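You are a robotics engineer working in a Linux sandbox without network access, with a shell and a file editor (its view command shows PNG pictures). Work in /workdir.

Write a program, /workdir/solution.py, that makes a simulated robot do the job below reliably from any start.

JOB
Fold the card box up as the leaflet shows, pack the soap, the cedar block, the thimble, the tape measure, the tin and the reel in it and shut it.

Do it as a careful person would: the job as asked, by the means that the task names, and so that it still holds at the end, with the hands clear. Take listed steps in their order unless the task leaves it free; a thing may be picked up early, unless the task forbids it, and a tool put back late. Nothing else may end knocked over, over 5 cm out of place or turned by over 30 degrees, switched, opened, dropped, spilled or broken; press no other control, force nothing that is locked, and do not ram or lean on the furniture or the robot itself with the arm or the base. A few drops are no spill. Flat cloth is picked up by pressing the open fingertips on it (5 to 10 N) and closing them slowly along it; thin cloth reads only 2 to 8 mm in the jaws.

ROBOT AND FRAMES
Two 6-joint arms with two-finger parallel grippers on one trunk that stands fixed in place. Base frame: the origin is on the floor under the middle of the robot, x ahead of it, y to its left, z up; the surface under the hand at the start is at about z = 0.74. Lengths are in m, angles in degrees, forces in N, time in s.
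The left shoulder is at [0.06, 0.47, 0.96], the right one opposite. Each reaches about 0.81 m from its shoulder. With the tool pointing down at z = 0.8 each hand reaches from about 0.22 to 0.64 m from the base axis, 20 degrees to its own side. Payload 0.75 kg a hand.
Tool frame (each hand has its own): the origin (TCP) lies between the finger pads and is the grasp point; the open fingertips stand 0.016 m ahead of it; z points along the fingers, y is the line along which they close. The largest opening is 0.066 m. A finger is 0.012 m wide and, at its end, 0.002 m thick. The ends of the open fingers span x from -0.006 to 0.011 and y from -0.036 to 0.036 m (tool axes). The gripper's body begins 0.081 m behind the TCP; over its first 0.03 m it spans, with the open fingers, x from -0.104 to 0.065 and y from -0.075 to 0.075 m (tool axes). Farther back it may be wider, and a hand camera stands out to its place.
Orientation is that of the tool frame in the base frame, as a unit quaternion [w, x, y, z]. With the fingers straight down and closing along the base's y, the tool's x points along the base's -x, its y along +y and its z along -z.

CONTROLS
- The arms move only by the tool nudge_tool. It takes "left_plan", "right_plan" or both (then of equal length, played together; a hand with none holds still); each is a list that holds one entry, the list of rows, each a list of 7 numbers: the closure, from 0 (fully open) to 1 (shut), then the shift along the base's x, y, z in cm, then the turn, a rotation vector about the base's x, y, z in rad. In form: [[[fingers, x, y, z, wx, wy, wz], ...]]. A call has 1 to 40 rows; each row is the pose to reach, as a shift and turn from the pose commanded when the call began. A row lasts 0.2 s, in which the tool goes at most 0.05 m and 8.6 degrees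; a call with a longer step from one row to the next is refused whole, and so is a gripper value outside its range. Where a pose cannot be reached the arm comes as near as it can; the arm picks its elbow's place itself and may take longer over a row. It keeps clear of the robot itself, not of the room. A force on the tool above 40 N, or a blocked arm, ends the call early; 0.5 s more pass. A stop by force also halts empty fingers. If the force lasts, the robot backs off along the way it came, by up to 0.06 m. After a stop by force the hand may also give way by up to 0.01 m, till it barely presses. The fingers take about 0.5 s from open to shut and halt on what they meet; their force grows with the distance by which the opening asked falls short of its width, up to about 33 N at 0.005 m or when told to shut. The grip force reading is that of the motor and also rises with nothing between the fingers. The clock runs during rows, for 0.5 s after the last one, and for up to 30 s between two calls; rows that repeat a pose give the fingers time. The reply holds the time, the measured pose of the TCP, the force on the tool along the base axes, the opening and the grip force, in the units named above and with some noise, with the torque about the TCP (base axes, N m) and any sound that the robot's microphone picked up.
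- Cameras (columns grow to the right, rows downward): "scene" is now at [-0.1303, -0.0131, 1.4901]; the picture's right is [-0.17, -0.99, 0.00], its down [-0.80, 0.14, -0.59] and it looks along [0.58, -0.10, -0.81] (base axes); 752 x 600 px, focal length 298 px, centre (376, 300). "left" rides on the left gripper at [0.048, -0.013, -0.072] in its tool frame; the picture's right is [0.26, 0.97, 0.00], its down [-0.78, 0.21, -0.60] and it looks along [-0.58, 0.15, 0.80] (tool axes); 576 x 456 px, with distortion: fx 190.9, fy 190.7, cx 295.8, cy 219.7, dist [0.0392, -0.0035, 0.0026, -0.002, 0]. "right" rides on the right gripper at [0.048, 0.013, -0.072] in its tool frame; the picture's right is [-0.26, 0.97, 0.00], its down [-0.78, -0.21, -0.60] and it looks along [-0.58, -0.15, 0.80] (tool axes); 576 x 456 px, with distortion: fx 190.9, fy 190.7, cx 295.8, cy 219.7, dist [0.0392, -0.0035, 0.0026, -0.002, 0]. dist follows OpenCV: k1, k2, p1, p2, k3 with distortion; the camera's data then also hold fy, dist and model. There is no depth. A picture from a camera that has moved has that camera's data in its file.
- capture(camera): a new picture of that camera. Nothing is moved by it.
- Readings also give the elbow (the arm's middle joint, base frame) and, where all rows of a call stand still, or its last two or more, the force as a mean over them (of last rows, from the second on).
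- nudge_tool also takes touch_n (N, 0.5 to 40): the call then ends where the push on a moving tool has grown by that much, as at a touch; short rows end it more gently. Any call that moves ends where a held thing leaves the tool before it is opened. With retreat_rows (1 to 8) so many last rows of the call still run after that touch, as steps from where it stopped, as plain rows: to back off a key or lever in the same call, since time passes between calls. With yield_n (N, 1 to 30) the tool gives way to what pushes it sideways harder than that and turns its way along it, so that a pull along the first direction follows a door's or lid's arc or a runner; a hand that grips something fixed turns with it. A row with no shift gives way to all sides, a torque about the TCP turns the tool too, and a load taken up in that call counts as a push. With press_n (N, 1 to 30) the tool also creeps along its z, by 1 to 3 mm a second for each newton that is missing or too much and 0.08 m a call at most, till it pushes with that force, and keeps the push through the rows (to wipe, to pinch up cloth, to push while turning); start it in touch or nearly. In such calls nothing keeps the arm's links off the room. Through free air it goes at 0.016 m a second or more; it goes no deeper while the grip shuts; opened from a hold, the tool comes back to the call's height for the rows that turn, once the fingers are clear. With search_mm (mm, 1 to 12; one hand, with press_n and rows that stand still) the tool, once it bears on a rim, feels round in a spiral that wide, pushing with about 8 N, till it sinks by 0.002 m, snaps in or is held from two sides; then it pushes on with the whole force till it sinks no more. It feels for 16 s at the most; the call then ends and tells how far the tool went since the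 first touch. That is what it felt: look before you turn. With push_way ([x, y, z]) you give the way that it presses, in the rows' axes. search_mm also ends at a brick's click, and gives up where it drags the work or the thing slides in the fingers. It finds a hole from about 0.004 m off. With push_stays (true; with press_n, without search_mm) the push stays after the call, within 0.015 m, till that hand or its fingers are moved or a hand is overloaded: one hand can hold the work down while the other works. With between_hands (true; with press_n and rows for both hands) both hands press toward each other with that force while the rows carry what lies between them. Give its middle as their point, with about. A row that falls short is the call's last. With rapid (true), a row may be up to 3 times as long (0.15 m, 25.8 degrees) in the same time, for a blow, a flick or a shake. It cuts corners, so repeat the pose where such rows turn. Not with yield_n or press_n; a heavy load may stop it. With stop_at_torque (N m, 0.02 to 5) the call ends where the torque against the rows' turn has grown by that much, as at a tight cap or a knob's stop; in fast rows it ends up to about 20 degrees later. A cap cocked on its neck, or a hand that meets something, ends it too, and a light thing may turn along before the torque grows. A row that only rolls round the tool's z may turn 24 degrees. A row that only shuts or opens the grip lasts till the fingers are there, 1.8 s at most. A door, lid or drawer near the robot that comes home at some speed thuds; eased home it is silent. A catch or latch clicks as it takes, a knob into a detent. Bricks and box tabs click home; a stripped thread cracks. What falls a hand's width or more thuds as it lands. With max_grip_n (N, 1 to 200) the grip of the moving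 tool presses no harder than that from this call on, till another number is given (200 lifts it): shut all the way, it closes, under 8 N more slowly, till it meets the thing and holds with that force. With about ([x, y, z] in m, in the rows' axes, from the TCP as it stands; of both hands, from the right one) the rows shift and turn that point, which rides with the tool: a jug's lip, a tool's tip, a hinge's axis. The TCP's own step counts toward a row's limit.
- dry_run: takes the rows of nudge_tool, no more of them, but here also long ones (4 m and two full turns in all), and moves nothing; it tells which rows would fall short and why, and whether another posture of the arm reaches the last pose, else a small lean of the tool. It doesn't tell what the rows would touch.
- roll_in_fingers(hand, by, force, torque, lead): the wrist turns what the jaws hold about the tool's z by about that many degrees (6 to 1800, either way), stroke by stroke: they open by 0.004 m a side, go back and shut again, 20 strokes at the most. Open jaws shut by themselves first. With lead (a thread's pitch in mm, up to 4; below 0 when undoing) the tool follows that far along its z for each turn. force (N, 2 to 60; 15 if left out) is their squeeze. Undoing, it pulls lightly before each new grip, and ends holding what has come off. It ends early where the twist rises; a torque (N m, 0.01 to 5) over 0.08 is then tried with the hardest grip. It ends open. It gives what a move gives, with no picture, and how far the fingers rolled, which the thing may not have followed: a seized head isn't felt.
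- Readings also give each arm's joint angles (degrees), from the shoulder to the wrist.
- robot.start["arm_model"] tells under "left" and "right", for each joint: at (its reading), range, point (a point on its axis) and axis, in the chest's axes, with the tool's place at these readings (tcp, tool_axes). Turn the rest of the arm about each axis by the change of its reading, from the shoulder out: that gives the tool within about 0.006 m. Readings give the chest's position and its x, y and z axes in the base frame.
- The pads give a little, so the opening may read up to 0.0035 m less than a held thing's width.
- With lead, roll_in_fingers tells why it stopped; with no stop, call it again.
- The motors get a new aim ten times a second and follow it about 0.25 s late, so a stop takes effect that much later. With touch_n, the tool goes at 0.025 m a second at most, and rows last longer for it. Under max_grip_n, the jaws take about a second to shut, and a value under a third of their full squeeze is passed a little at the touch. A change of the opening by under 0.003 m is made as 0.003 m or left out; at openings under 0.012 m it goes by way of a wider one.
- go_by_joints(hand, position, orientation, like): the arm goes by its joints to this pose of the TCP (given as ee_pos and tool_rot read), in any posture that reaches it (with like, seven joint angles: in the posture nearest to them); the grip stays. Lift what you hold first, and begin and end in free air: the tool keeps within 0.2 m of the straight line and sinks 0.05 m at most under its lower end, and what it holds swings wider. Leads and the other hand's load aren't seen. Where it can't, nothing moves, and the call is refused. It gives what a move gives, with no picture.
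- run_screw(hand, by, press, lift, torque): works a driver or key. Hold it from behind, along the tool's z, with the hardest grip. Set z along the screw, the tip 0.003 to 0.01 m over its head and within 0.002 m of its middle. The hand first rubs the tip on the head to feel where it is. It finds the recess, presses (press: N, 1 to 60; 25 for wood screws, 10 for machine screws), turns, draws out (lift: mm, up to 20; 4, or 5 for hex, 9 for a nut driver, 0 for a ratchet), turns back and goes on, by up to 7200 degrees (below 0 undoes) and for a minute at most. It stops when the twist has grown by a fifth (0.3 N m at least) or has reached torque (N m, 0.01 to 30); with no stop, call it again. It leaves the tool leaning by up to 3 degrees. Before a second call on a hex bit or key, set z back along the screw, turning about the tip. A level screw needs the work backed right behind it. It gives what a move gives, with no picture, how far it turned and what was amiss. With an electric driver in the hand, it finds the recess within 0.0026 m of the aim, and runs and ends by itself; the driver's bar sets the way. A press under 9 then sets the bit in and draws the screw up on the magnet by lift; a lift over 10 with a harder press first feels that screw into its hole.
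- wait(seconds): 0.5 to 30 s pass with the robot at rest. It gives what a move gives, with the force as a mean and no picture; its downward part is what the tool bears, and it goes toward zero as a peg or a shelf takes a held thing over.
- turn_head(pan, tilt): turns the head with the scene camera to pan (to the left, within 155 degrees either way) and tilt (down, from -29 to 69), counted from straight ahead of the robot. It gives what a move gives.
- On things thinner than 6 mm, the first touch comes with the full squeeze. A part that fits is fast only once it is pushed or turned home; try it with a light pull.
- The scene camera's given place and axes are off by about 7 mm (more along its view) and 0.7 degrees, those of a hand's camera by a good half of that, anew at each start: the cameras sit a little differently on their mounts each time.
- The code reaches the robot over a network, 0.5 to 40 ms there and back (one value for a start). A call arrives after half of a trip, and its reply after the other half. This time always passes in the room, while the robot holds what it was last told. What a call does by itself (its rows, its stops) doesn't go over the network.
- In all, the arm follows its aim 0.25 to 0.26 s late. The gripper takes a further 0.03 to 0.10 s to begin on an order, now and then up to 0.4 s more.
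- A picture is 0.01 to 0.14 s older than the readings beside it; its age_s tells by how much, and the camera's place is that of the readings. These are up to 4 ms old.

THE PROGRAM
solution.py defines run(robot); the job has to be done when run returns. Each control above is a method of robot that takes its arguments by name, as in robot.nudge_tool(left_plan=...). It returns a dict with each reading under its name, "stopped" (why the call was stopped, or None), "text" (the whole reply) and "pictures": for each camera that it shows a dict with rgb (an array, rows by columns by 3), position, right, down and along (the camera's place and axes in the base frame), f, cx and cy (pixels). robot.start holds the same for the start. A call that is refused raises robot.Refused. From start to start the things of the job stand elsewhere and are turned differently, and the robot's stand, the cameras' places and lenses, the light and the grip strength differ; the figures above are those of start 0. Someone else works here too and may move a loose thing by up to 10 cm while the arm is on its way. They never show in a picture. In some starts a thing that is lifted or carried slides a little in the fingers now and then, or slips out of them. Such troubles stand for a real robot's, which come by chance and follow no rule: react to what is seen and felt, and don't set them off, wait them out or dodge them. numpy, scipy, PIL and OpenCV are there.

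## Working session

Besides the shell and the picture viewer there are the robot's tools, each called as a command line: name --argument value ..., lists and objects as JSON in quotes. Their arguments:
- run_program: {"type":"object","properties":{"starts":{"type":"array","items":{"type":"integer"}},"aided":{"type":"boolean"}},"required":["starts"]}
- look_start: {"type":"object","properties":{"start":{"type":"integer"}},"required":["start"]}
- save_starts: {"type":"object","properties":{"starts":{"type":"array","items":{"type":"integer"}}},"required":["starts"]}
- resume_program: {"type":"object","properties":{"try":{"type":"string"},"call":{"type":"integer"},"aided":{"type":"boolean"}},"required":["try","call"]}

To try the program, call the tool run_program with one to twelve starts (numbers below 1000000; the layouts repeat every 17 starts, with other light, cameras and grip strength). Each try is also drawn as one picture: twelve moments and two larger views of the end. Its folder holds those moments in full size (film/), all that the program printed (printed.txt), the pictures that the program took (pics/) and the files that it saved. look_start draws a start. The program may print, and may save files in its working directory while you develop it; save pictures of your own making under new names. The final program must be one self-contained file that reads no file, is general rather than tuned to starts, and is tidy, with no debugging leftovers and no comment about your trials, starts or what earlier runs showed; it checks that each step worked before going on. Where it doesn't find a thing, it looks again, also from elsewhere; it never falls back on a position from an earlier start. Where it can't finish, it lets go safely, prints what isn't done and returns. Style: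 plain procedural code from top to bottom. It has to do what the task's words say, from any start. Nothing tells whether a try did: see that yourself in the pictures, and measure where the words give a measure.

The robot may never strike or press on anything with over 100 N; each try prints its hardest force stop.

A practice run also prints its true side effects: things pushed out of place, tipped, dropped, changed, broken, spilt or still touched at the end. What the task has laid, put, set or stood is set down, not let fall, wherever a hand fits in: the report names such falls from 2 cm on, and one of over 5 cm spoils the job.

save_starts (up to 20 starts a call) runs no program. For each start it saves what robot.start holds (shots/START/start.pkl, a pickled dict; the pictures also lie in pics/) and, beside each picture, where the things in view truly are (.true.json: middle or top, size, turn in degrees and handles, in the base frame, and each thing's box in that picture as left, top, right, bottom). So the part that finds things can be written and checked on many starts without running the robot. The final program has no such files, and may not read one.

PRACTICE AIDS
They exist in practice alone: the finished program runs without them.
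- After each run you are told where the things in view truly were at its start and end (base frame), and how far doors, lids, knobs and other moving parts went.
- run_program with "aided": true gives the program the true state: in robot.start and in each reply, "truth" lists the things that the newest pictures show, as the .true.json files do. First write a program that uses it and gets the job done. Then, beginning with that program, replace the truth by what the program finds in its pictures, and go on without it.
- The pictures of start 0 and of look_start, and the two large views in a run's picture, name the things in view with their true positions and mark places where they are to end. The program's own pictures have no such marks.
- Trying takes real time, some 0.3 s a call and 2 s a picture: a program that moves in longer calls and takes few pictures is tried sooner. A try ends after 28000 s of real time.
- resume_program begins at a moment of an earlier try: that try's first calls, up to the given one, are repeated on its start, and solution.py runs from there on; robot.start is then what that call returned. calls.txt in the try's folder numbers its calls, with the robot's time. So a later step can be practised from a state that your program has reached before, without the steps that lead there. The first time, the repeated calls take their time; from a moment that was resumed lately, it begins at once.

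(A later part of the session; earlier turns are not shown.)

```bash
cd /workdir; cat src/7_folding.py dev/seat.py dev/e.py dev/x.py dev/hook.py src/9_main.py
```

```text
# ---------------------------------------------------------------- folding: sides, ears and front

def crack(end):
    """Starts a side's fold: one finger bears on the floor, the other lifts the side by its edge."""
    hand, out = S['front'], ENDS[end] * X

    def pose(tilt, roll, opening, inset, height, press):
        (c, s), (upright, lean) = cs(roll), cs(tilt)
        point = out * (.145 - inset) - .062 * Y + (height + .005 * lean) * UP
        return grip(point, (out * s - UP * c) * upright + Y * lean, out * c + UP * s, opening, -Y, -press * UP)

    def poses(tilt):
        return [pose(tilt, -5, OPEN, .062, .006, 3), pose(tilt, -5, OPEN, .065, .006, 2), pose(tilt, 13, .06, .06, .003, 0)]

    tilt = choose(hand, (0, 3, 6, 9, 12), poses)[0]
    move({hand: approach(hand, [tilt], poses, .008)[:2]}, step=.002)
    inset = (at(*(.145 * out)) - here(hand)[0]) @ toward(out) + OPEN / 2
    move({hand: [pose(tilt, -2, OPEN, inset, .003, 18)]}, step=.002, turn=2)
    go(hand, grip=1., hold=4, max_grip_n=11)
    span, lifted = width(hand), False
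    for roll, dwell in ((6.5, 5), (9.5, 12)):
        tip, tool, _, push = pose(tilt, roll, span, inset, .003, 18)
        go(hand, tip, tool, 1., push, turn=2)
        call('wait', seconds=dwell)
        status(hand, 'crack %s' % roll)
        if span < .05 or width(hand) < span - .005:
            break
        lifted = True
    go(hand, grip=closure(width(hand) + .006), hold=1)
    leave(hand)
    return lifted


def sweep(end):
    """Gets a fingertip under a side's edge and folds it well past upright."""
    hand, out, name, peak = S['front'], ENDS[end] * X, end + ' side', 134
    start = max(0, S['state'][name] - 20)

    def pose(tilt, angle, radius, push):
        (c, s), (upright, lean) = cs(np.interp(angle, [40, 90], [-18, 0])), cs(tilt)
        point = out * (.0965 + radius * cs(angle)[0]) - .04 * Y + UP * (radius * cs(angle)[1] + .005 * lean + .0005)
        return grip(point, (out * s - UP * c) * upright + Y * lean, -out * c - UP * s, .03, -Y, push)

    def pushing(tilt, angle):
        c, s = cs(angle)
        push = np.interp(angle, [0, 15, 45], [.8, 2.5, 4.1]) * (UP * c - out * s) - np.interp(angle, [0, 25, 60], [7, 5, 0]) * out
        return pose(tilt, angle, np.interp(angle, [15, 50], [.0445, .0415]), push)

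    def poses(tilt):
        return ([pose(tilt, start, .0545, -UP), pose(tilt, start, .0445, -3 * out), pose(tilt, start, .0445, -7 * out)]
                + [pushing(tilt, angle) for angle in np.linspace(start, peak, 34)])

    tilt = choose(hand, range(0, 50, 5), poses)[0]
    path = approach(hand, [tilt], poses, .006)
    braced(hand, path[:3], step=.003)
    braced(hand, path[3:])
    S['state'][name] = peak - 8
    look(SIDE)
    tip, tool, opening, push = pushing(tilt, peak)
    braced(hand, [(tip, tool, opening, push)])
    finger = here(hand)[0] - at(*(.0815 * out))
    lag = peak - np.degrees(np.arctan2(finger[2] - .005 * cs(tilt)[1], finger @ toward(out)))
    status(hand, 'lag %.0f' % lag)
    braced(hand, [(tip, tool, opening, push * np.clip(1 + lag / 16, 1, 2))])
    call('wait', seconds=14)
    status(hand, 'peak')
    braced(hand, [pose(tilt, peak - 20, .0415, -out), pose(tilt, peak / 2, .0445, NONE)])
    S['state'][name] = 78


def fold_side(end):
    name = end + ' side'
    slide([max(.448, S['edge'] + .16) if end == 'near' else max(.352, S['edge'] + .05), .06, 0])
    hold_floor(S['lid'])
    if S['state'][name] > 8 or crack(end):
        sweep(end)
        watch(name)


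def fold_ear(name):
    """Pushes an ear round, low on its face, while the other hand holds the floor."""
    side, (x, y), (_, v) = CREASES[name]
    hand, s, peak = S['front' if v < 0 else 'lid'], np.sign(x), 140

    def poses(tilt):
        def pose(angle, push):
            axes, origin = panel(name, {name: angle, side: np.interp(angle, [70, peak], [S['state'][side], 92])})
            fingers = -Y * v * cs(tilt)[1] - UP * cs(tilt)[0] - .14 * s * X
            return grip(axes @ [s * .113, y + v * .04, -.002] + origin, fingers, -s * X, .04, Y * v, axes[:, 2] * push)

        start = S['state'][name]
        return ([pose(start - 25, 0)] + [pose(a, 1.5) for a in np.linspace(start, peak, 20)]
                + [pose(a, 0) for a in np.linspace(peak - 15, peak - 70, 4)])

    slide([.413, .02, 0])
    hold_floor(OTHER[hand])
    path = approach(hand, (30, 35, 40, 25, 45, 50, 55, 20, 15), poses, .006, .06)
    move({hand: path[:-4]})
    call('wait', seconds=12)
    move({hand: path[-4:]})
    S['state'][name] = 86
    watch(name, side)


def slanted(y, z, slope, opening, push=NONE):
    """A pose of the front hand with its lower finger at this place of the box's middle plane."""
    c, s = cs(slope)
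    return grip(np.array([0, y, z]), Y * c - UP * s, Y * s + UP * c, opening, X, push)


def fold_front():
    """The lid hand tips the card up, so that the front hand can take the front wall by its faces and raise it."""
    hand, holder = S['front'], S['lid']

    def raised(angle):
        slope, (c, s) = np.interp(angle, [0, 40, 92], [45, 55, 92]), cs(angle)
        return slanted(-.0815 - .048 * c - .01 * cs(slope)[0], .0015 + .048 * s + .01 * cs(slope)[1], slope, 0, 5 * (s * Y + c * UP))

    if not S['clamp']:
        slide([max(.415, S['edge'] + .11), .02, 0])
    clamp(holder)
    rest = S['state']['near side']
    approach(hand, [45], lambda slope: [slanted(-.23, .003, slope, .06), raised(40), raised(92)], .002)
    move({holder: [wall_pose(rest, UP, .025)]}, step=.004)
    move({hand: [slanted(-.165, .003, 45, .06)]}, step=.008)
    move({holder: [wall_pose(rest, -4 * UP)]}, step=.004)
    press_wall(92, 10)
    braced(hand, [slanted(-.16, .002, 45, .03, 2 * Y - UP), slanted(-.138, .003, 45, .02, 3 * Y - UP)], step=.004)
    braced(hand, [slanted(-.14, .007, 45, 0, Y)], hold=4, max_grip_n=20)
    status(hand, 'front gripped')
    if width(hand) < .001:
        raise RuntimeError('the front wall is not in the fingers')
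    braced(hand, [raised(angle) for angle in range(4, 93, 4)])
    call('wait', seconds=10)
    braced(hand, [raised(80), raised(70)])
    go(hand, grip=.5, push=NONE, hold=3)
    leave(hand, .07)
    S['state'].update(front=51, inner=5)
    watch('front', 'inner')


def roll_wall():
    """Folds the inner wall over the ears with the upper finger while the lower one backs the front wall."""
    hand = S['front']

    def pose(front, top, inner, radius, slope, opening, push, gap=0):
        axes, origin = panel('inner', {'front': front, 'top': top, 'inner': inner})
        point, (c, s) = axes @ [0, -.1365 - radius, -gap] + origin, cs(slope)
        if opening is None:
            opening, push = max(.004, (point[1] + .083) / s), 4 * Y + axes[2, 2] * push * UP
        else:
            push = axes[:, 2] * push
        return grip(point, Y * c - UP * s, -Y * s - UP * c, opening, X, push)

    def poses(slope):
        front, top, inner = (S['state'][name] for name in ('front', 'top', 'inner'))
        if top + inner > 70:
            lead, start = [pose(front, top, inner, .033, slope + 35, OPEN, 0, .018)], 25
        else:
            lead, start = [pose(front, top + inner, 0, .033, slope, .06, 0, .018)], 5
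            lead += [pose(a, top + inner, 0, .033, slope, .06, 2) for a in np.linspace(front, 90, 5)]
            lead += [pose(90, a, 5, .033, np.interp(a, [20, 85], [slope, 60]), .06, 6) for a in np.linspace(top + inner, 85, 10)]
        return lead + [pose(90, 90, a, .033, np.interp(a, [0, 80], [60, 90]), None, 7) for a in np.linspace(start, 90, 18)]

    clamp(S['lid'])
    press_wall(92, 10)
    path = approach(hand, (40, 46), poses, 0, .04)
    S['state'].update(front=52, top=37, inner=66)
    braced(hand, path, step=.006, max_grip_n=25)
    go(hand, grip=1., hold=5)
    status(hand, 'rolled')
    if not .006 < width(hand) < .014:
        raise RuntimeError('the inner wall has not come round')
    if seat_tabs():
        S['state'].update({name: 90 for name in ('front', 'near side', 'far side', 'near front ear', 'far front ear')}, top=82, inner=98)
    go(hand, grip=.4, push=NONE, hold=3)
    leave(hand, .07)
    watch('front', 'inner')
def snap(tag,hand=None):
    n=D['n']; call('capture',camera='scene'); call('capture',camera=hand or S['lid']); report(tag,n,['front','top','inner']); status(S['front'],'clicks %d'%S['clicks'])
def seat_tabs():
    hand=S['front']; S['clicks']=0
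    def pose(z,roll,opening,press):
        c,s=cs(roll); return grip(np.array([0,-.078,z]),-UP*c-Y*s,Y*c-UP*s,opening,X,-press*UP,0)
    def rise(z,roll):
        move({hand:[(None,None,None,NONE)]}); go(hand,grip=1.,hold=1,max_grip_n=5); move({hand:[pose(z,roll,0,-6)]},step=.004,hold=1); move({hand:[pose(z,roll,0,0)]})
    def shear():
        rise(.022,-5); go(hand,grip=1.,hold=3,max_grip_n=200); snap('shear0'); move({hand:[pose(.022,9,0,12)]},turn=3,hold=3); snap('shear')
    def stroke(g,f):
        rise(.026,0); go(hand,grip=1.,hold=2,max_grip_n=g); move({hand:[pose(.022,0,0,f)]},hold=5); snap('stroke %d'%g)
    snap('squeezed'); mark('squeezed')
    L=[shear,lambda:stroke(12,25),lambda:stroke(18,33)]
    for f in (L if S['edge']>.245 else L[1:]+L[:1]):
        try: f()
        except RuntimeError as e: log('exc',e)
        if S['clicks']: return True
    raise ValueError('no click')
ALL=['front','top','inner','near side','far side','near front ear','far front ear']
def snap(tag,cams=None):
    n=D['n']
    for c in cams or ('scene',S['lid']): call('capture',camera=c)
    o=[]
    for k in ALL:
        t=D['T'].get(tname(k)); o.append('%s %s'%(short(k),'%.0f'%t['now'] if t and t['n']>n else '?'))
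    b=D['T']['card box']; log(tag,' '.join(o),'box %.4f %.4f %.4f'%tuple(b['centre']),b['tilt'],'clk',S['clicks']); status(S['front'])
def run(robot):
    begin(robot); restore(robot); hand=S['front']
    try:
        def pose(front, top, inner, radius, slope, opening, push, gap=0):
            axes, origin = panel('inner', {'front': front, 'top': top, 'inner': inner})
            point, (c, s) = axes @ [0, -.1365 - radius, -gap] + origin, cs(slope)
            if opening is None:
                opening, push = max(.004, (point[1] + .083) / s), 4 * Y + axes[2, 2] * push * UP
            else:
                push = axes[:, 2] * push
            return grip(point, Y * c - UP * s, -Y * s - UP * c, opening, X, push)
        def poses(slope):
            front, top, inner = (S['state'][name] for name in ('front', 'top', 'inner'))
            lead, start = [pose(front, top + inner, 0, .033, slope, .06, 0, .018)], 5
            lead += [pose(a, top + inner, 0, .033, slope, .06, 2) for a in np.linspace(front, 90, 5)]
            lead += [pose(90, a, 5, .033, np.interp(a, [20, 85], [slope, 60]), .06, 6) for a in np.linspace(top + inner, 85, 10)]
            return lead + [pose(90, 90, a, .033, np.interp(a, [0, 80], [60, 90]), None, 7) for a in np.linspace(start, 90, 18)]
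        clamp(S['lid']); press_wall(92, 10); path = approach(hand, (40, 46), poses, 0, .04); snap('start')
        for a,b in((0,6),(6,10),(10,13),(13,16),(16,19),(19,22),(22,25),(25,28),(28,31),(31,34)):
            braced(hand,path[a:b],step=.006,max_grip_n=25); snap('p%d'%b)
        go(hand,grip=1.,hold=5); snap('squeezed',('scene','left','right'))
        tip,tool=here(hand)
        go(hand,tip,rot(np.radians(12)*np.cross(toward(Y),UP))@tool,push=NONE,hold=3,max_grip_n=200); snap('rolled back',('scene','left','right'))
    except Exception: log(traceback.format_exc()[-300:])
def job():
    for e in ENDS: achieve(fold_side,e,angles={e+' side':69}); mark(e)
    for n in('near back ear','far back ear','near front ear','far front ear'): achieve(fold_ear,n,angles={n:70})
    mark('ears'); achieve(fold_front,angles={'front':35}); mark('front')
    achieve(roll_wall,angles={'front':80}); mark('rolled'); job2()
def job2():
    achieve(raise_lid,angles={'back':30}); mark('lid')
    for e in ENDS: achieve(bend_wing,e+' wing',angles={e+' wing':70}); achieve(squeeze_wing,e+' wing',angles={e+' wing':92})
    mark('wings'); achieve(bend_flap,angles={'flap':45}); achieve(squeeze_flap,angles={'flap':82}); mark('flap')
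    tow(.40,0,0); let_go(S['front']); spot_things(overview()); mark('towed')
    for n in SLOTS: achieve(pack,n)
    overview(); mark('packed'); achieve(shut_lid,angles={'lid':84,'back':83}); overview()
def run(robot):
    begin(robot); t=time.time()
    try:
        calibrate(); report('calibrated',0); achieve(clear_table); mark('clear'); job()
    except Exception: log(traceback.format_exc()[-300:])
    log(time.time()-t)


# ================= DEV HOOK (not part of the final program)
import pickle, os, time, traceback, base64
D={'n':0,'T':{},'f':open('log.txt','w'),'marks':{}}
os.makedirs('dv',exist_ok=True); np.set_printoptions(precision=3,suppress=True,linewidth=200)
def log(*a): D['f'].write('%d %.0fs '%(D['n'],S['reply'].get('clock',0))+' '.join(str(x) for x in a)+'\n'); D['f'].flush()
_call=call
def call(name,**k):
    try: r=_call(name,**k)
    except RuntimeError as e: D['n']+=1; log('REFUSED',str(e)[:200]); raise
    D['n']+=1
    for t in r.get('truth') or []: D['T'][t['name']]=dict(t,n=D['n'])
    for l in r['text'].split('\n'):
        if l.split(':')[0].split('_')[0] not in('clock','left','right','chest position','chest axes','head pan, tilt','taken','truth','stops so far','stops') and 'allow a turn' not in l and 'stops so far' not in l: log('   !',l[:130])
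    if name=='capture':
        pickle.dump(dict(cam=k['camera'],n=D['n'],pic=r['pictures'][k['camera']],r={a:b for a,b in S['reply'].items() if a not in('pictures','text','truth')},truth=r.get('truth'),
          S={a:b for a,b in S.items() if a not in('robot','reply')}),open('dv/%04d.pkl'%D['n'],'wb'))
    return r
TN={'front':'front wall','top':'wall top','inner':'inner wall','back':'back wall','lid':'lid','flap':'lid flap'}
def tname(n):
    if n in TN: return 'card box '+TN[n]
    near='right' if S['front']=='left' else 'left'
    return 'card box '+n.replace('near',near).replace('far',OTHER[near]).replace('wing','lid wing')
def short(n): return n.replace(' front ear','FE').replace(' back ear','BE').replace('near','n').replace('far','f').replace(' side','S').replace(' wing','W')
def report(tag,since,names=None):
    st=S['state']; o=[]; b=D['T'].get('card box')
    for n in CREASES:
        t=D['T'].get(tname(n)); t=t['now'] if t and t['n']>since else None
        if names is not None and n in names or (t is not None and abs(t-st[n])>5) or (names is None and st[n]): o.append('%s %.0f'%(short(n),st[n])+('?' if t is None else '(%.0f)'%t))
    e=''
    if b and b['n']>since:
        m=SIDE[S['front']]; tr=np.array([b['centre'][0],m*b['centre'][1],m*((b['yaw']+(0 if m>0 else 180))%360-180)]); e='err %.0f %.0f %.1f'%tuple((st['pose']-tr)*[1000,1000,1])+(' tilt %d'%b['tilt'] if b['tilt'] else '')
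    log(tag,'%.3f %.3f %.1f'%tuple(st['pose']),e,'|',' '.join(o))
if 'look' in globals():
    _look=look
    def look(*a,**k):
        n=D['n']; r=-1
        try: r=_look(*a,**k); return r
        finally: report('look %s %.2f'%(''.join(c[0] for c in a[0]),r),n,list(a[1]) if len(a)>1 else [])
_locate=locate
def locate(name,view,near=None,**k):
    r=_locate(name,view,near,**k); t=D['T'].get(name)
    if r is None or view['name']!='scene' or (t and np.linalg.norm(r[:2]-t['centre'][:2])>.007):
        log('locate',name,view['name'],r,'' if r is None or not t else 'err %s %s'%(np.round(1000*(r[:2]-t['centre'][:2]),1),'' if THINGS[name][3] else round((r[2]-t['yaw']+90)%180-90)),'' if not t else t['centre'] if r is None else '', 'TILT' if t and t['tilt']>5 else '')
    return r
_choose=choose
def choose(hand,options,poses,*a,**k):
    r=_choose(hand,options,poses,*a,**k); log('   chose',poses.__qualname__.split('.')[0],r[0]); return r
def status(h,tag=''):
    B=box_frame(S['state']['pose'])[:3,:3]; p=here(h)[0]
    log('  ',tag,h[0],'tip',np.round(1000*B.T@(p-at(0,0,0)),1),'err',np.round(1000*B.T@(p-S['aim'][h][0]),1),'F',np.round(B.T@S['reply'][h+'_force']),'w',width(h))
def mark(name):
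    D['marks'][name]=pickle.dumps(({k:v for k,v in S.items() if k not in('robot','reply')},D['n'])); pickle.dump(D['marks'],open('marks.pkl','wb')); log('MARK',name)
def restore(robot):
    s,D['n']=pickle.loads(base64.b64decode(STATE)); S.update(s); S.update(robot=robot,reply=robot.start)
def print(*a): log('PRINT',*a)
# ---------------------------------------------------------------- the job

def begin(robot):
    S.clear()
    S.update(robot=robot, reply=robot.start, clicks=0, tint={}, mounts={}, sent={}, q={}, way={}, trim={}, spots={}, packed=[],
             holding=None, pins={}, clamp=None, aim={hand: (None, None, 0., NONE) for hand in SIDE},
             state={**{name: 0. for name in CREASES},
                    **{key: np.zeros(6) for key in ('left', 'right', 'left mount', 'right mount', 'scene mount')}})


def withdraw(hand):
    """Sets down what the hand holds, opens it and draws it back the way its fingers point."""
    tip, tool = here(hand)
    if tip[2] > TABLE + clear_height() - .02 and S['holding'] != hand:
        return
    try:
        if S['holding'] == hand and width(hand) > .008:
            go(hand, tip * [1, 1, 0] + (TABLE + .006) * UP, tool, step=.005, touch_n=6)
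    except RuntimeError:
        pass
    for retreat in (.05 * tool[:, 2], -.04 * UP, NONE):
        try:
            tip = here(hand)[0]
            go(hand, tip, tool, closure(width(hand) + .016), NONE, hold=2)
            go(hand, tip - retreat, step=.01)
            return leave(hand)
        except RuntimeError:
            resume(hand)


def recover(creases):
    """Takes both hands off the work and looks at it afresh."""
    holders = [*S['pins'], *(S['clamp'] or [])]
    for hand in sorted(SIDE, key=lambda hand: hand in holders):
        withdraw(hand)
    S.update(holding=None, pins={}, clamp=None)
    if 'pose' in S['state']:
        for hand in SIDE:
            stand_back(hand)
        watch(*creases)


def achieve(step, *arguments, angles={}):
    """Repeats a step till it tells of success or the creases have at least these angles."""
    for left in range(5, -1, -1):
        if angles and all(S['state'][name] >= angle for name, angle in angles.items()):
            return
        try:
            if left and step(*arguments):
                return
        except RuntimeError as trouble:
            print(f'{step.__name__}: {trouble}')
            recover(angles)
    raise RuntimeError(' '.join([step.__name__, *arguments]) + ' did not succeed')
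```

```bash
cd /workdir; cat src/8_lid.py src/4_about.py
```

```text
# ---------------------------------------------------------------- folding: lid, wings and flap

def raise_lid():
    """The front hand tips the card up, so that the lid hand can get under the flap and raise back wall and lid."""
    hand, holder = S['lid'], S['front']

    def pose(back, lid, reach, slope):
        (axes, origin), (c, s) = panel('lid', {'back': back, 'lid': lid}), cs(slope)
        return grip(axes @ [0, reach, 0] + origin + .002 * UP, -Y * c - UP * s, UP * c - Y * s, .06, X)

    def poses(slope):
        return ([pose(start, 0, .36, slope), pose(start, 0, .303, slope)]
                + [pose(a, 0, np.interp(a, [0, 30], [.303, .28]), slope) for a in np.linspace(start + 3, 90, 30)]
                + [pose(90, a, .28, slope) for a in (8, 16, 24, 32, 14)]
                + [pose(a, 12, .28, slope) for a in np.linspace(85, 40, 8)] + [pose(38, 10, .36, slope)])

    start = max(0, S['state']['back'] - 6)
    tow(.41, .085, 0)
    path = approach(hand, (45, 40, 50), poses, .002)
    move({holder: [wall_pose(90, UP, .04 * (start < 5))]}, step=.004)
    move({hand: path[1:2]}, step=.008)
    press_wall(90, 12)
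    move({hand: path[2:-10]})
    call('wait', seconds=10)
    move({hand: path[-10:]})
    S['state'].update(back=44, lid=14)
    watch('back', 'lid')


def bend_wing(name):
    """Takes a wing by its faces and turns it in."""
    hand, s, start, peak = S['lid'], np.sign(CREASES[name][1][0]), S['state'][name], 150

    def poses(option):
        lean, more = option

        def pose(angle, opening=0, back_off=0, more=more):
            axes, origin = panel(name, {name: angle, 'back': S['state']['back'] + more * min(1, (angle - start) / 40)})
            c, t = cs(np.interp(angle, [0, 110], [lean, 32]))
            fingers = -axes[:, 1] * c - s * axes[:, 0] * t
            point = axes @ [s * .1207, .248, CARD / 2] + origin - back_off * fingers
            return grip(point, fingers, axes[:, 2], opening, -s * axes[:, 0], NONE, 0)

        return ([pose(start, .04, .05), pose(start, .04), pose(start)] + [pose(a) for a in np.linspace(start, peak, 21)]
                + [pose(a) for a in np.linspace(peak, .62 * peak, 6)] + [pose(.62 * peak, .04, d, 0) for d in (0, .06)])

    path = present([(lean, more) for more in (15, 5) for lean in (10, 20, 0)], poses, .03)
    take_panel(path[1], path[2])
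    move({hand: path[3:24]})
    call('wait', seconds=12)
    move({hand: path[24:30]})
    move({hand: path[30:31]}, hold=2)
    move({hand: path[31:]})
    S['state'][name] = 86
    watch(name, 'back', 'lid', 'flap')


def take_panel(around, shut):
    hand = S['lid']
    move({hand: [around]})
    settle(hand)
    move({hand: [shut]}, hold=3, max_grip_n=200)
    status(hand, 'panel taken')
    if not .0008 < width(hand) < .006:
        raise RuntimeError('the panel is not in the fingers')


def squeeze_wing(name):
    """Squeezes a bent wing flat on the lid, so that it stays leaning inward."""
    hand, s, start, peak = S['lid'], np.sign(CREASES[name][1][0]), S['state'][name], 172

    def poses(lean):
        axes, origin = panel('lid', {})

        def pose(angle, gap=0, back_off=0):
            c, t = cs((180 - angle) / 2)
            middle = -s * X * c + axes[:, 2] * t
            fingers = -axes[:, 1] * cs(lean)[0] + middle * cs(lean)[1]
            point = axes @ [s * .0917, .24, CARD / 2] + origin + .022 * c * middle - back_off * fingers
            return grip(point, fingers, s * X * t + axes[:, 2] * c, .054 * t + .003 * c + gap, -middle, 2.5 * middle * (gap == 0), 0)

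        return ([pose(start, .024, .07), pose(start, .024), pose(start)] + [pose(a) for a in np.linspace(start, peak, 15)]
                + [pose(a) for a in np.linspace(peak, 100, 5)] + [pose(100, .028), pose(100, .028, .07)])

    path = present((28, 25, 31, 35, 22), poses, .03)
    move({hand: path[1:2]})
    settle(hand)
    move({hand: path[2:18]}, max_grip_n=200)
    call('wait', seconds=12)
    status(hand, 'squeezed')
    move({hand: path[18:]})
    S['state'][name] = 97
    watch(name, 'back', 'lid')


def bend_flap():
    """Takes the flap by its faces and turns it in."""
    hand, start, peak = S['lid'], S['state']['flap'], 108

    def poses(option):
        lean, less = option

        def pose(angle, opening=0, back_off=0, less=less):
            lowered = less * np.clip((angle - start - 20) / 80, 0, 1)
            axes, origin = panel('flap', {'flap': angle, 'back': S['state']['back'] - .6 * lowered, 'lid': S['state']['lid'] - .4 * lowered})
            c, s = cs(lean)
            fingers = -axes[:, 1] * c - X * s
            point = axes @ [.02, .2968, CARD / 2] + origin - back_off * fingers
            return grip(point, fingers, axes[:, 2], opening, X * c - axes[:, 1] * s, NONE, 0)

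        return ([pose(start, .04, .04), pose(start, .04), pose(start)] + [pose(a) for a in np.linspace(start, peak, 15)]
                + [pose(a) for a in np.linspace(peak, .6 * peak, 6)] + [pose(.6 * peak, .05, d, 0) for d in (0, .05)])

    path = present([(lean, less) for less in (35, 45) for lean in (10, 20, 30, 0)], poses, .03)
    take_panel(path[1], path[2])
    move({hand: path[3:18]})
    call('wait', seconds=12)
    move({hand: path[18:24]})
    move({hand: path[24:25]}, hold=2)
    move({hand: path[25:]})
    S['state']['flap'] = 60
    watch('flap', 'back', 'lid')


def squeeze_flap():
    """Raises the lid in the fork of the fingers and squeezes the bent flap toward it."""
    hand, peak = S['lid'], 166
    back, start = S['state']['back'], S['state']['flap']

    def poses(lean):
        def pose(back, angle, gap=0, back_off=0, tilt=30):
            axes, origin = panel('lid', {'back': back})
            along, face = axes[:, 1], axes[:, 2]
            (c, s), (u, v) = cs(min(tilt, (180 - angle) / 2)), cs(angle)
            span = (.03 * v - .0015 * u + .0015) / c
            fingers = (face * s - along * c) * cs(lean)[0] - X * cs(lean)[1]
            point = axes @ [.02, .2828 + min(.03 * u + .0015 * v - span * s, -.008), 0] + origin
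            return grip(point - back_off * (fingers + .3 * face), fingers, along * s + face * c, span + gap, X)

        return ([pose(back, start, .03, d, 20) for d in (.07, .02, 0)]
                + [pose(a, start, .03, 0, np.interp(a, [back, 70], [20, 45])) for a in np.linspace(back, 70, 7)]
                + [pose(70, a, 0, 0, np.interp(a, [70, 120], [45, 30])) for a in np.linspace(start, peak, 15)]
                + [pose(70, a) for a in np.linspace(peak, 100, 5)]
                + [pose(a, 100, .03) for a in (70, 60, 50, 40)] + [pose(35, 100, .03, .06)])

    path = present((0, 10, -10), poses, .1)
    move({hand: path[1:25]}, max_grip_n=200)
    call('wait', seconds=12)
    status(hand, 'squeezed')
    move({hand: path[25:]})
    leave(hand, .1)
    S['state']['flap'] = 92
    watch('flap', 'back', 'lid')


# ---------------------------------------------------------------- packing and shutting

# each thing's place along the box's x, and the side of the robot on which its row lies
SLOTS = {'soap': (-.051, 'left'), 'reel': (.009, 'left'), 'tin': (.059, 'left'),
         'cedar block': (-.051, 'right'), 'tape measure': (.013, 'right'), 'thimble': (.065, 'right')}


def pack(name):
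    """Lays a thing in its place in the box, clear of where wings and flap will come."""
    x, row = SLOTS[name]
    slot = x, -.023 if row == S['front'] else .034, CARD

    def fits(tool):
        lean = -tool[:, 2] @ toward(X)
        return abs(lean) < .36 and abs(x + .047 * lean) < .074

    if name not in S['spots']:
        seek(name)
    hand, planned = nearest_hand(name), at(*slot)
    line = np.degrees(np.arctan2(*toward(X)[1::-1]))
    stand_back(OTHER[hand])
    tip = pick(name, hand, lambda: plan_carry(name, hand, [planned], line, fits))
    if tip is None:
        return set_aside(name)
    look([hand])
    put(name, hand, tip + at(*slot) - planned)
    S['packed'].append(name)
    return True


def shut_lid():
    """The lid hand brings the lid over while the front hand first braces the box and then steers the flap in.
    The lid is held down till the creases have set."""
    hand, helper = S['lid'], S['front']

    def finger(y, z, slope, opening, push=NONE):
        c, s = cs(slope)
        return grip(np.array([0, y, z]), Y * c - UP * s, -Y * s - UP * c, opening, X, push)

    def braces(slope):
        return [finger(-.088, .056, slope, .01), finger(-.076, .056, slope, .01), finger(-.076, .0495, slope, .01),
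                finger(-.076, .0495, slope, .01, -16 * UP)]

    def pose(option, back, lid, reach, push, down=0, gap=0):
        axes, origin = panel('lid', {'back': back, 'lid': lid})
        c, s = cs(np.interp(back + lid, [37, 110, 180], option[0]))
        return grip(axes @ [0, .1297 + reach, -.002 - gap] + origin, -Y * c - UP * s, X, .04, (UP * c - Y * s) * option[1],
                    axes[:, 2] * push - down * UP, 0)

    def poses(option):
        back, lid = S['state']['back'], S['state']['lid']
        start = pose(option, back, lid, .135, 0, gap=.015)
        return ([(start[0] + toward(.08 * Y) * (back + lid < 100), *start[1:]), start]
                + [pose(option, a, min(lid + 8, 66), .135, 1) for a in np.linspace(back, 84, 7)]
                + [pose(option, 84, a, np.interp(a, [30, 85], [.135, .105]), 1.5) for a in np.linspace(min(lid + 12, 66), 68, 15)]
                + [pose(option, 86, 93, .11, 1, 6)])

    move({helper: approach(helper, (45, 52, 38), braces, 0, .07)[1:]}, step=.004)
    option = choose(hand, [(slopes, side) for slopes in ((20, 40, 70), (25, 50, 70), (15, 30, 60), (35, 55, 70)) for side in (1, -1)], poses, .1)[0]
    path = approach(hand, [option], poses, 0, .1)
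    move({hand: path[:9]})
    move({hand: path[9:-1]}, step=.008)
    S['state'].update(back=89, lid=58)
    go(helper, push=NONE)
    move({helper: [finger(-.1, .064, 40, 0)]}, step=.006, hold=2)
    look(SIDE, ['lid'])
    move({hand: [pose(option, 86, 78, .11, 2)]}, step=.004)
    status(hand, 'landed')
    move({helper: [finger(-.08, .063, 40, 0), finger(-.066, .063, 40, 0, 1.5 * Y)]}, step=.003)
    move({hand: [pose(option, 86, 83, .11, 2)]}, step=.003, hold=2)
    status(hand, 'steered')
    move({helper: [finger(-.11, .066, 40, 0)]}, step=.01)
    move({hand: [pose(option, 86, 92, .11, 1)]}, step=.004, hold=2)
    status(hand, 'down')
    if here(hand)[0][2] > S['aim'][hand][0][2] + .012:
        raise RuntimeError('the lid has caught on the walls')
    move({hand: path[-1:]}, step=.004)
    S['state'].update(back=89, lid=92)
    for _ in range(16):
        call('wait', seconds=30)
    status(hand, 'held')
    leave(hand, .08)
    stand_back(hand)
    look([helper], ['lid', 'back'])


# ---------------------------------------------------------------- getting about

def clear_height():
    """How high over the table the fingertips travel, given how tall the box is."""
    if 'pose' not in S['state']:
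        return .17
    return max(.13, np.einsum('pj,pkj->pk', placements(S['state'])[:, 2], CORNERS).max() - TABLE + .035)


def way_up(hand, pose, straight):
    """Two poses over this one: straight up, and at travelling height drawn toward the shoulder."""
    tip, tool = pose[:2]
    more = max(0, TABLE + clear_height() - tip[2] - straight)
    inward = unit([.06 - tip[0], .47 * SIDE[hand] - tip[1], 0])
    return [(tip + straight * UP, tool), (tip + (straight + more) * UP + .3 * more * inward, tool)]


def posture(hand, poses, twists=(0, np.pi)):
    """Joint angles from which the arm can go through these poses clear of the furniture, or None."""
    for twist in twists:
        path = [np.array([0, 0, 0, twist, 0, 0])]
        for tip, tool, *_ in poses:
            q = inverse(hand, tip, tool, path[-1])
            if q is None:
                break
            q, (x, y, z) = q - S['state'][hand], (tip + BODY @ tool.T).T
            if (np.any(q < LIMITS[:, 0] + .07) or np.any(q > LIMITS[:, 1] - .07) or abs(q[4]) < .22
                    or (len(path) > 1 and (np.abs(q - path[-1]).max() > 2 or q[4] * path[-1][4] < 0))
                    or q[2] < .38 or z.min() < TABLE + .004 or np.any((x < .195) & (z < .85))
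                    or np.any((x > S['leaflet'] + .2 * (z - TABLE) - .005) & (np.abs(y) < .25))):
                break
            path.append(q)
        else:
            return path[1]
    return None


def leave(hand, straight=.04):
    """Lets go of any push and lifts the hand to travelling height."""
    tip = S['aim'][hand][0]
    if tip[2] < TABLE + clear_height() - .005:
        straight = min(straight, TABLE + clear_height() - tip[2])
        low, high = way_up(hand, S['aim'][hand], straight)
        path = [(tip + .005 * UP, None, None, NONE), low, high]
        move({hand: path if posture(hand, [high], S['q'][hand][3:4]) is not None else path[:2]}, step=.03)


def arrive(hand, pose, near, straight):
    """Comes to a halt this far straight over the pose."""
    low, high = way_up(hand, pose, straight)
    leave(hand)
    jump(hand, *high, near)
    move({hand: [(*high, pose[2]), low]}, step=.03)


def reachable(hand, options, poses, straight):
    """The options whose poses the arm can reach from above and leave again, each with the posture for it."""
    for option in options:
        path = poses(option)
        near = posture(hand, way_up(hand, path[0], straight)[::-1] + path + way_up(hand, path[-1], .04)[:1])
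        if near is not None:
            yield option, near


def choose(hand, options, poses, straight=.05):
    for choice in reachable(hand, options, poses, straight):
        return choice
    raise RuntimeError(f'the {hand} hand finds no way to reach its work')


def approach(hand, options, poses, gap=0, straight=.05):
    """Takes the hand to gap over the start of a path, which a look from nearby corrects; returns that path."""
    option, near = choose(hand, options, poses, straight)
    arrive(hand, poses(option)[0], near, straight)
    before = S['state']['pose']
    look([hand])
    if np.linalg.norm((S['state']['pose'] - before)[:2]) > .015:
        raise RuntimeError('the box has moved')
    path = poses(option)
    go(hand, path[0][0] + gap * UP, path[0][1])
    settle(hand)
    return path


def stand_back(hand):
    """Takes the hand out of the scene camera's view of the table."""
    tip = here(hand)[0]
    if tip[2] < 1.03 or abs(tip[1]) < .45:
        leave(hand)
        jump(hand, np.array([.33, .5 * SIDE[hand], 1.06]), frame(-UP, -X))


def overview():
    for hand in SIDE:
        stand_back(hand)
    return take('scene')


def calibrate():
    """Finds the blank, and from views of it how the cameras and the joint readings are off."""
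    for hand in SIDE:
        resume(hand)
    for pan, tilt in ((0, 50), (8, 56), (-8, 44)):
        call('turn_head', pan=pan, tilt=tilt)
        views = [overview()]
        if find_blank(views[0]):
            break
    else:
        raise RuntimeError('the blank was not found')
    for hand, s in SIDE.items():
        for tip, fingers, side in (((.36, .16, .90), (.2, -.5, -1), (-1, 0, 0)), ((.40, .07, .87), (0, -.5, -1), (0, 1, 0)),
                                   ((.42, .10, .88), (0, -.8, -1), (1, 1.2, 0)), ((.40, .14, .85), (0, -1.2, -1), (0, 1, 0)),
                                   ((.33, .02, .88), (.6, -.4, -1), (-1, 0, 0))):
            jump(hand, np.multiply(tip, [1, s, 1]), frame(np.multiply(fingers, [1, s, 1]), np.multiply(side, [1, s, 1])))
            views.append(take(hand))
        S['state'][hand + ' mount'] = finger_mount(views[-5:])
        stand_back(hand)
    arm = np.radians([1, .5, .5, 3, 3, 3])
    for reaches in ((35, 25, 15, 10, 6, 4, 3), (50, 35, 20, 12, 6, 4, 3)):
        refine(views, {'pose': [.02, .02, 3], 'left': arm, 'right': arm, 'scene mount': SCENE_SLACK}, reaches)
        if min(matched([view]) for view in views) > .5:
            survey(views[0])
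            return
    raise RuntimeError('the cameras do not agree on the blank')
```

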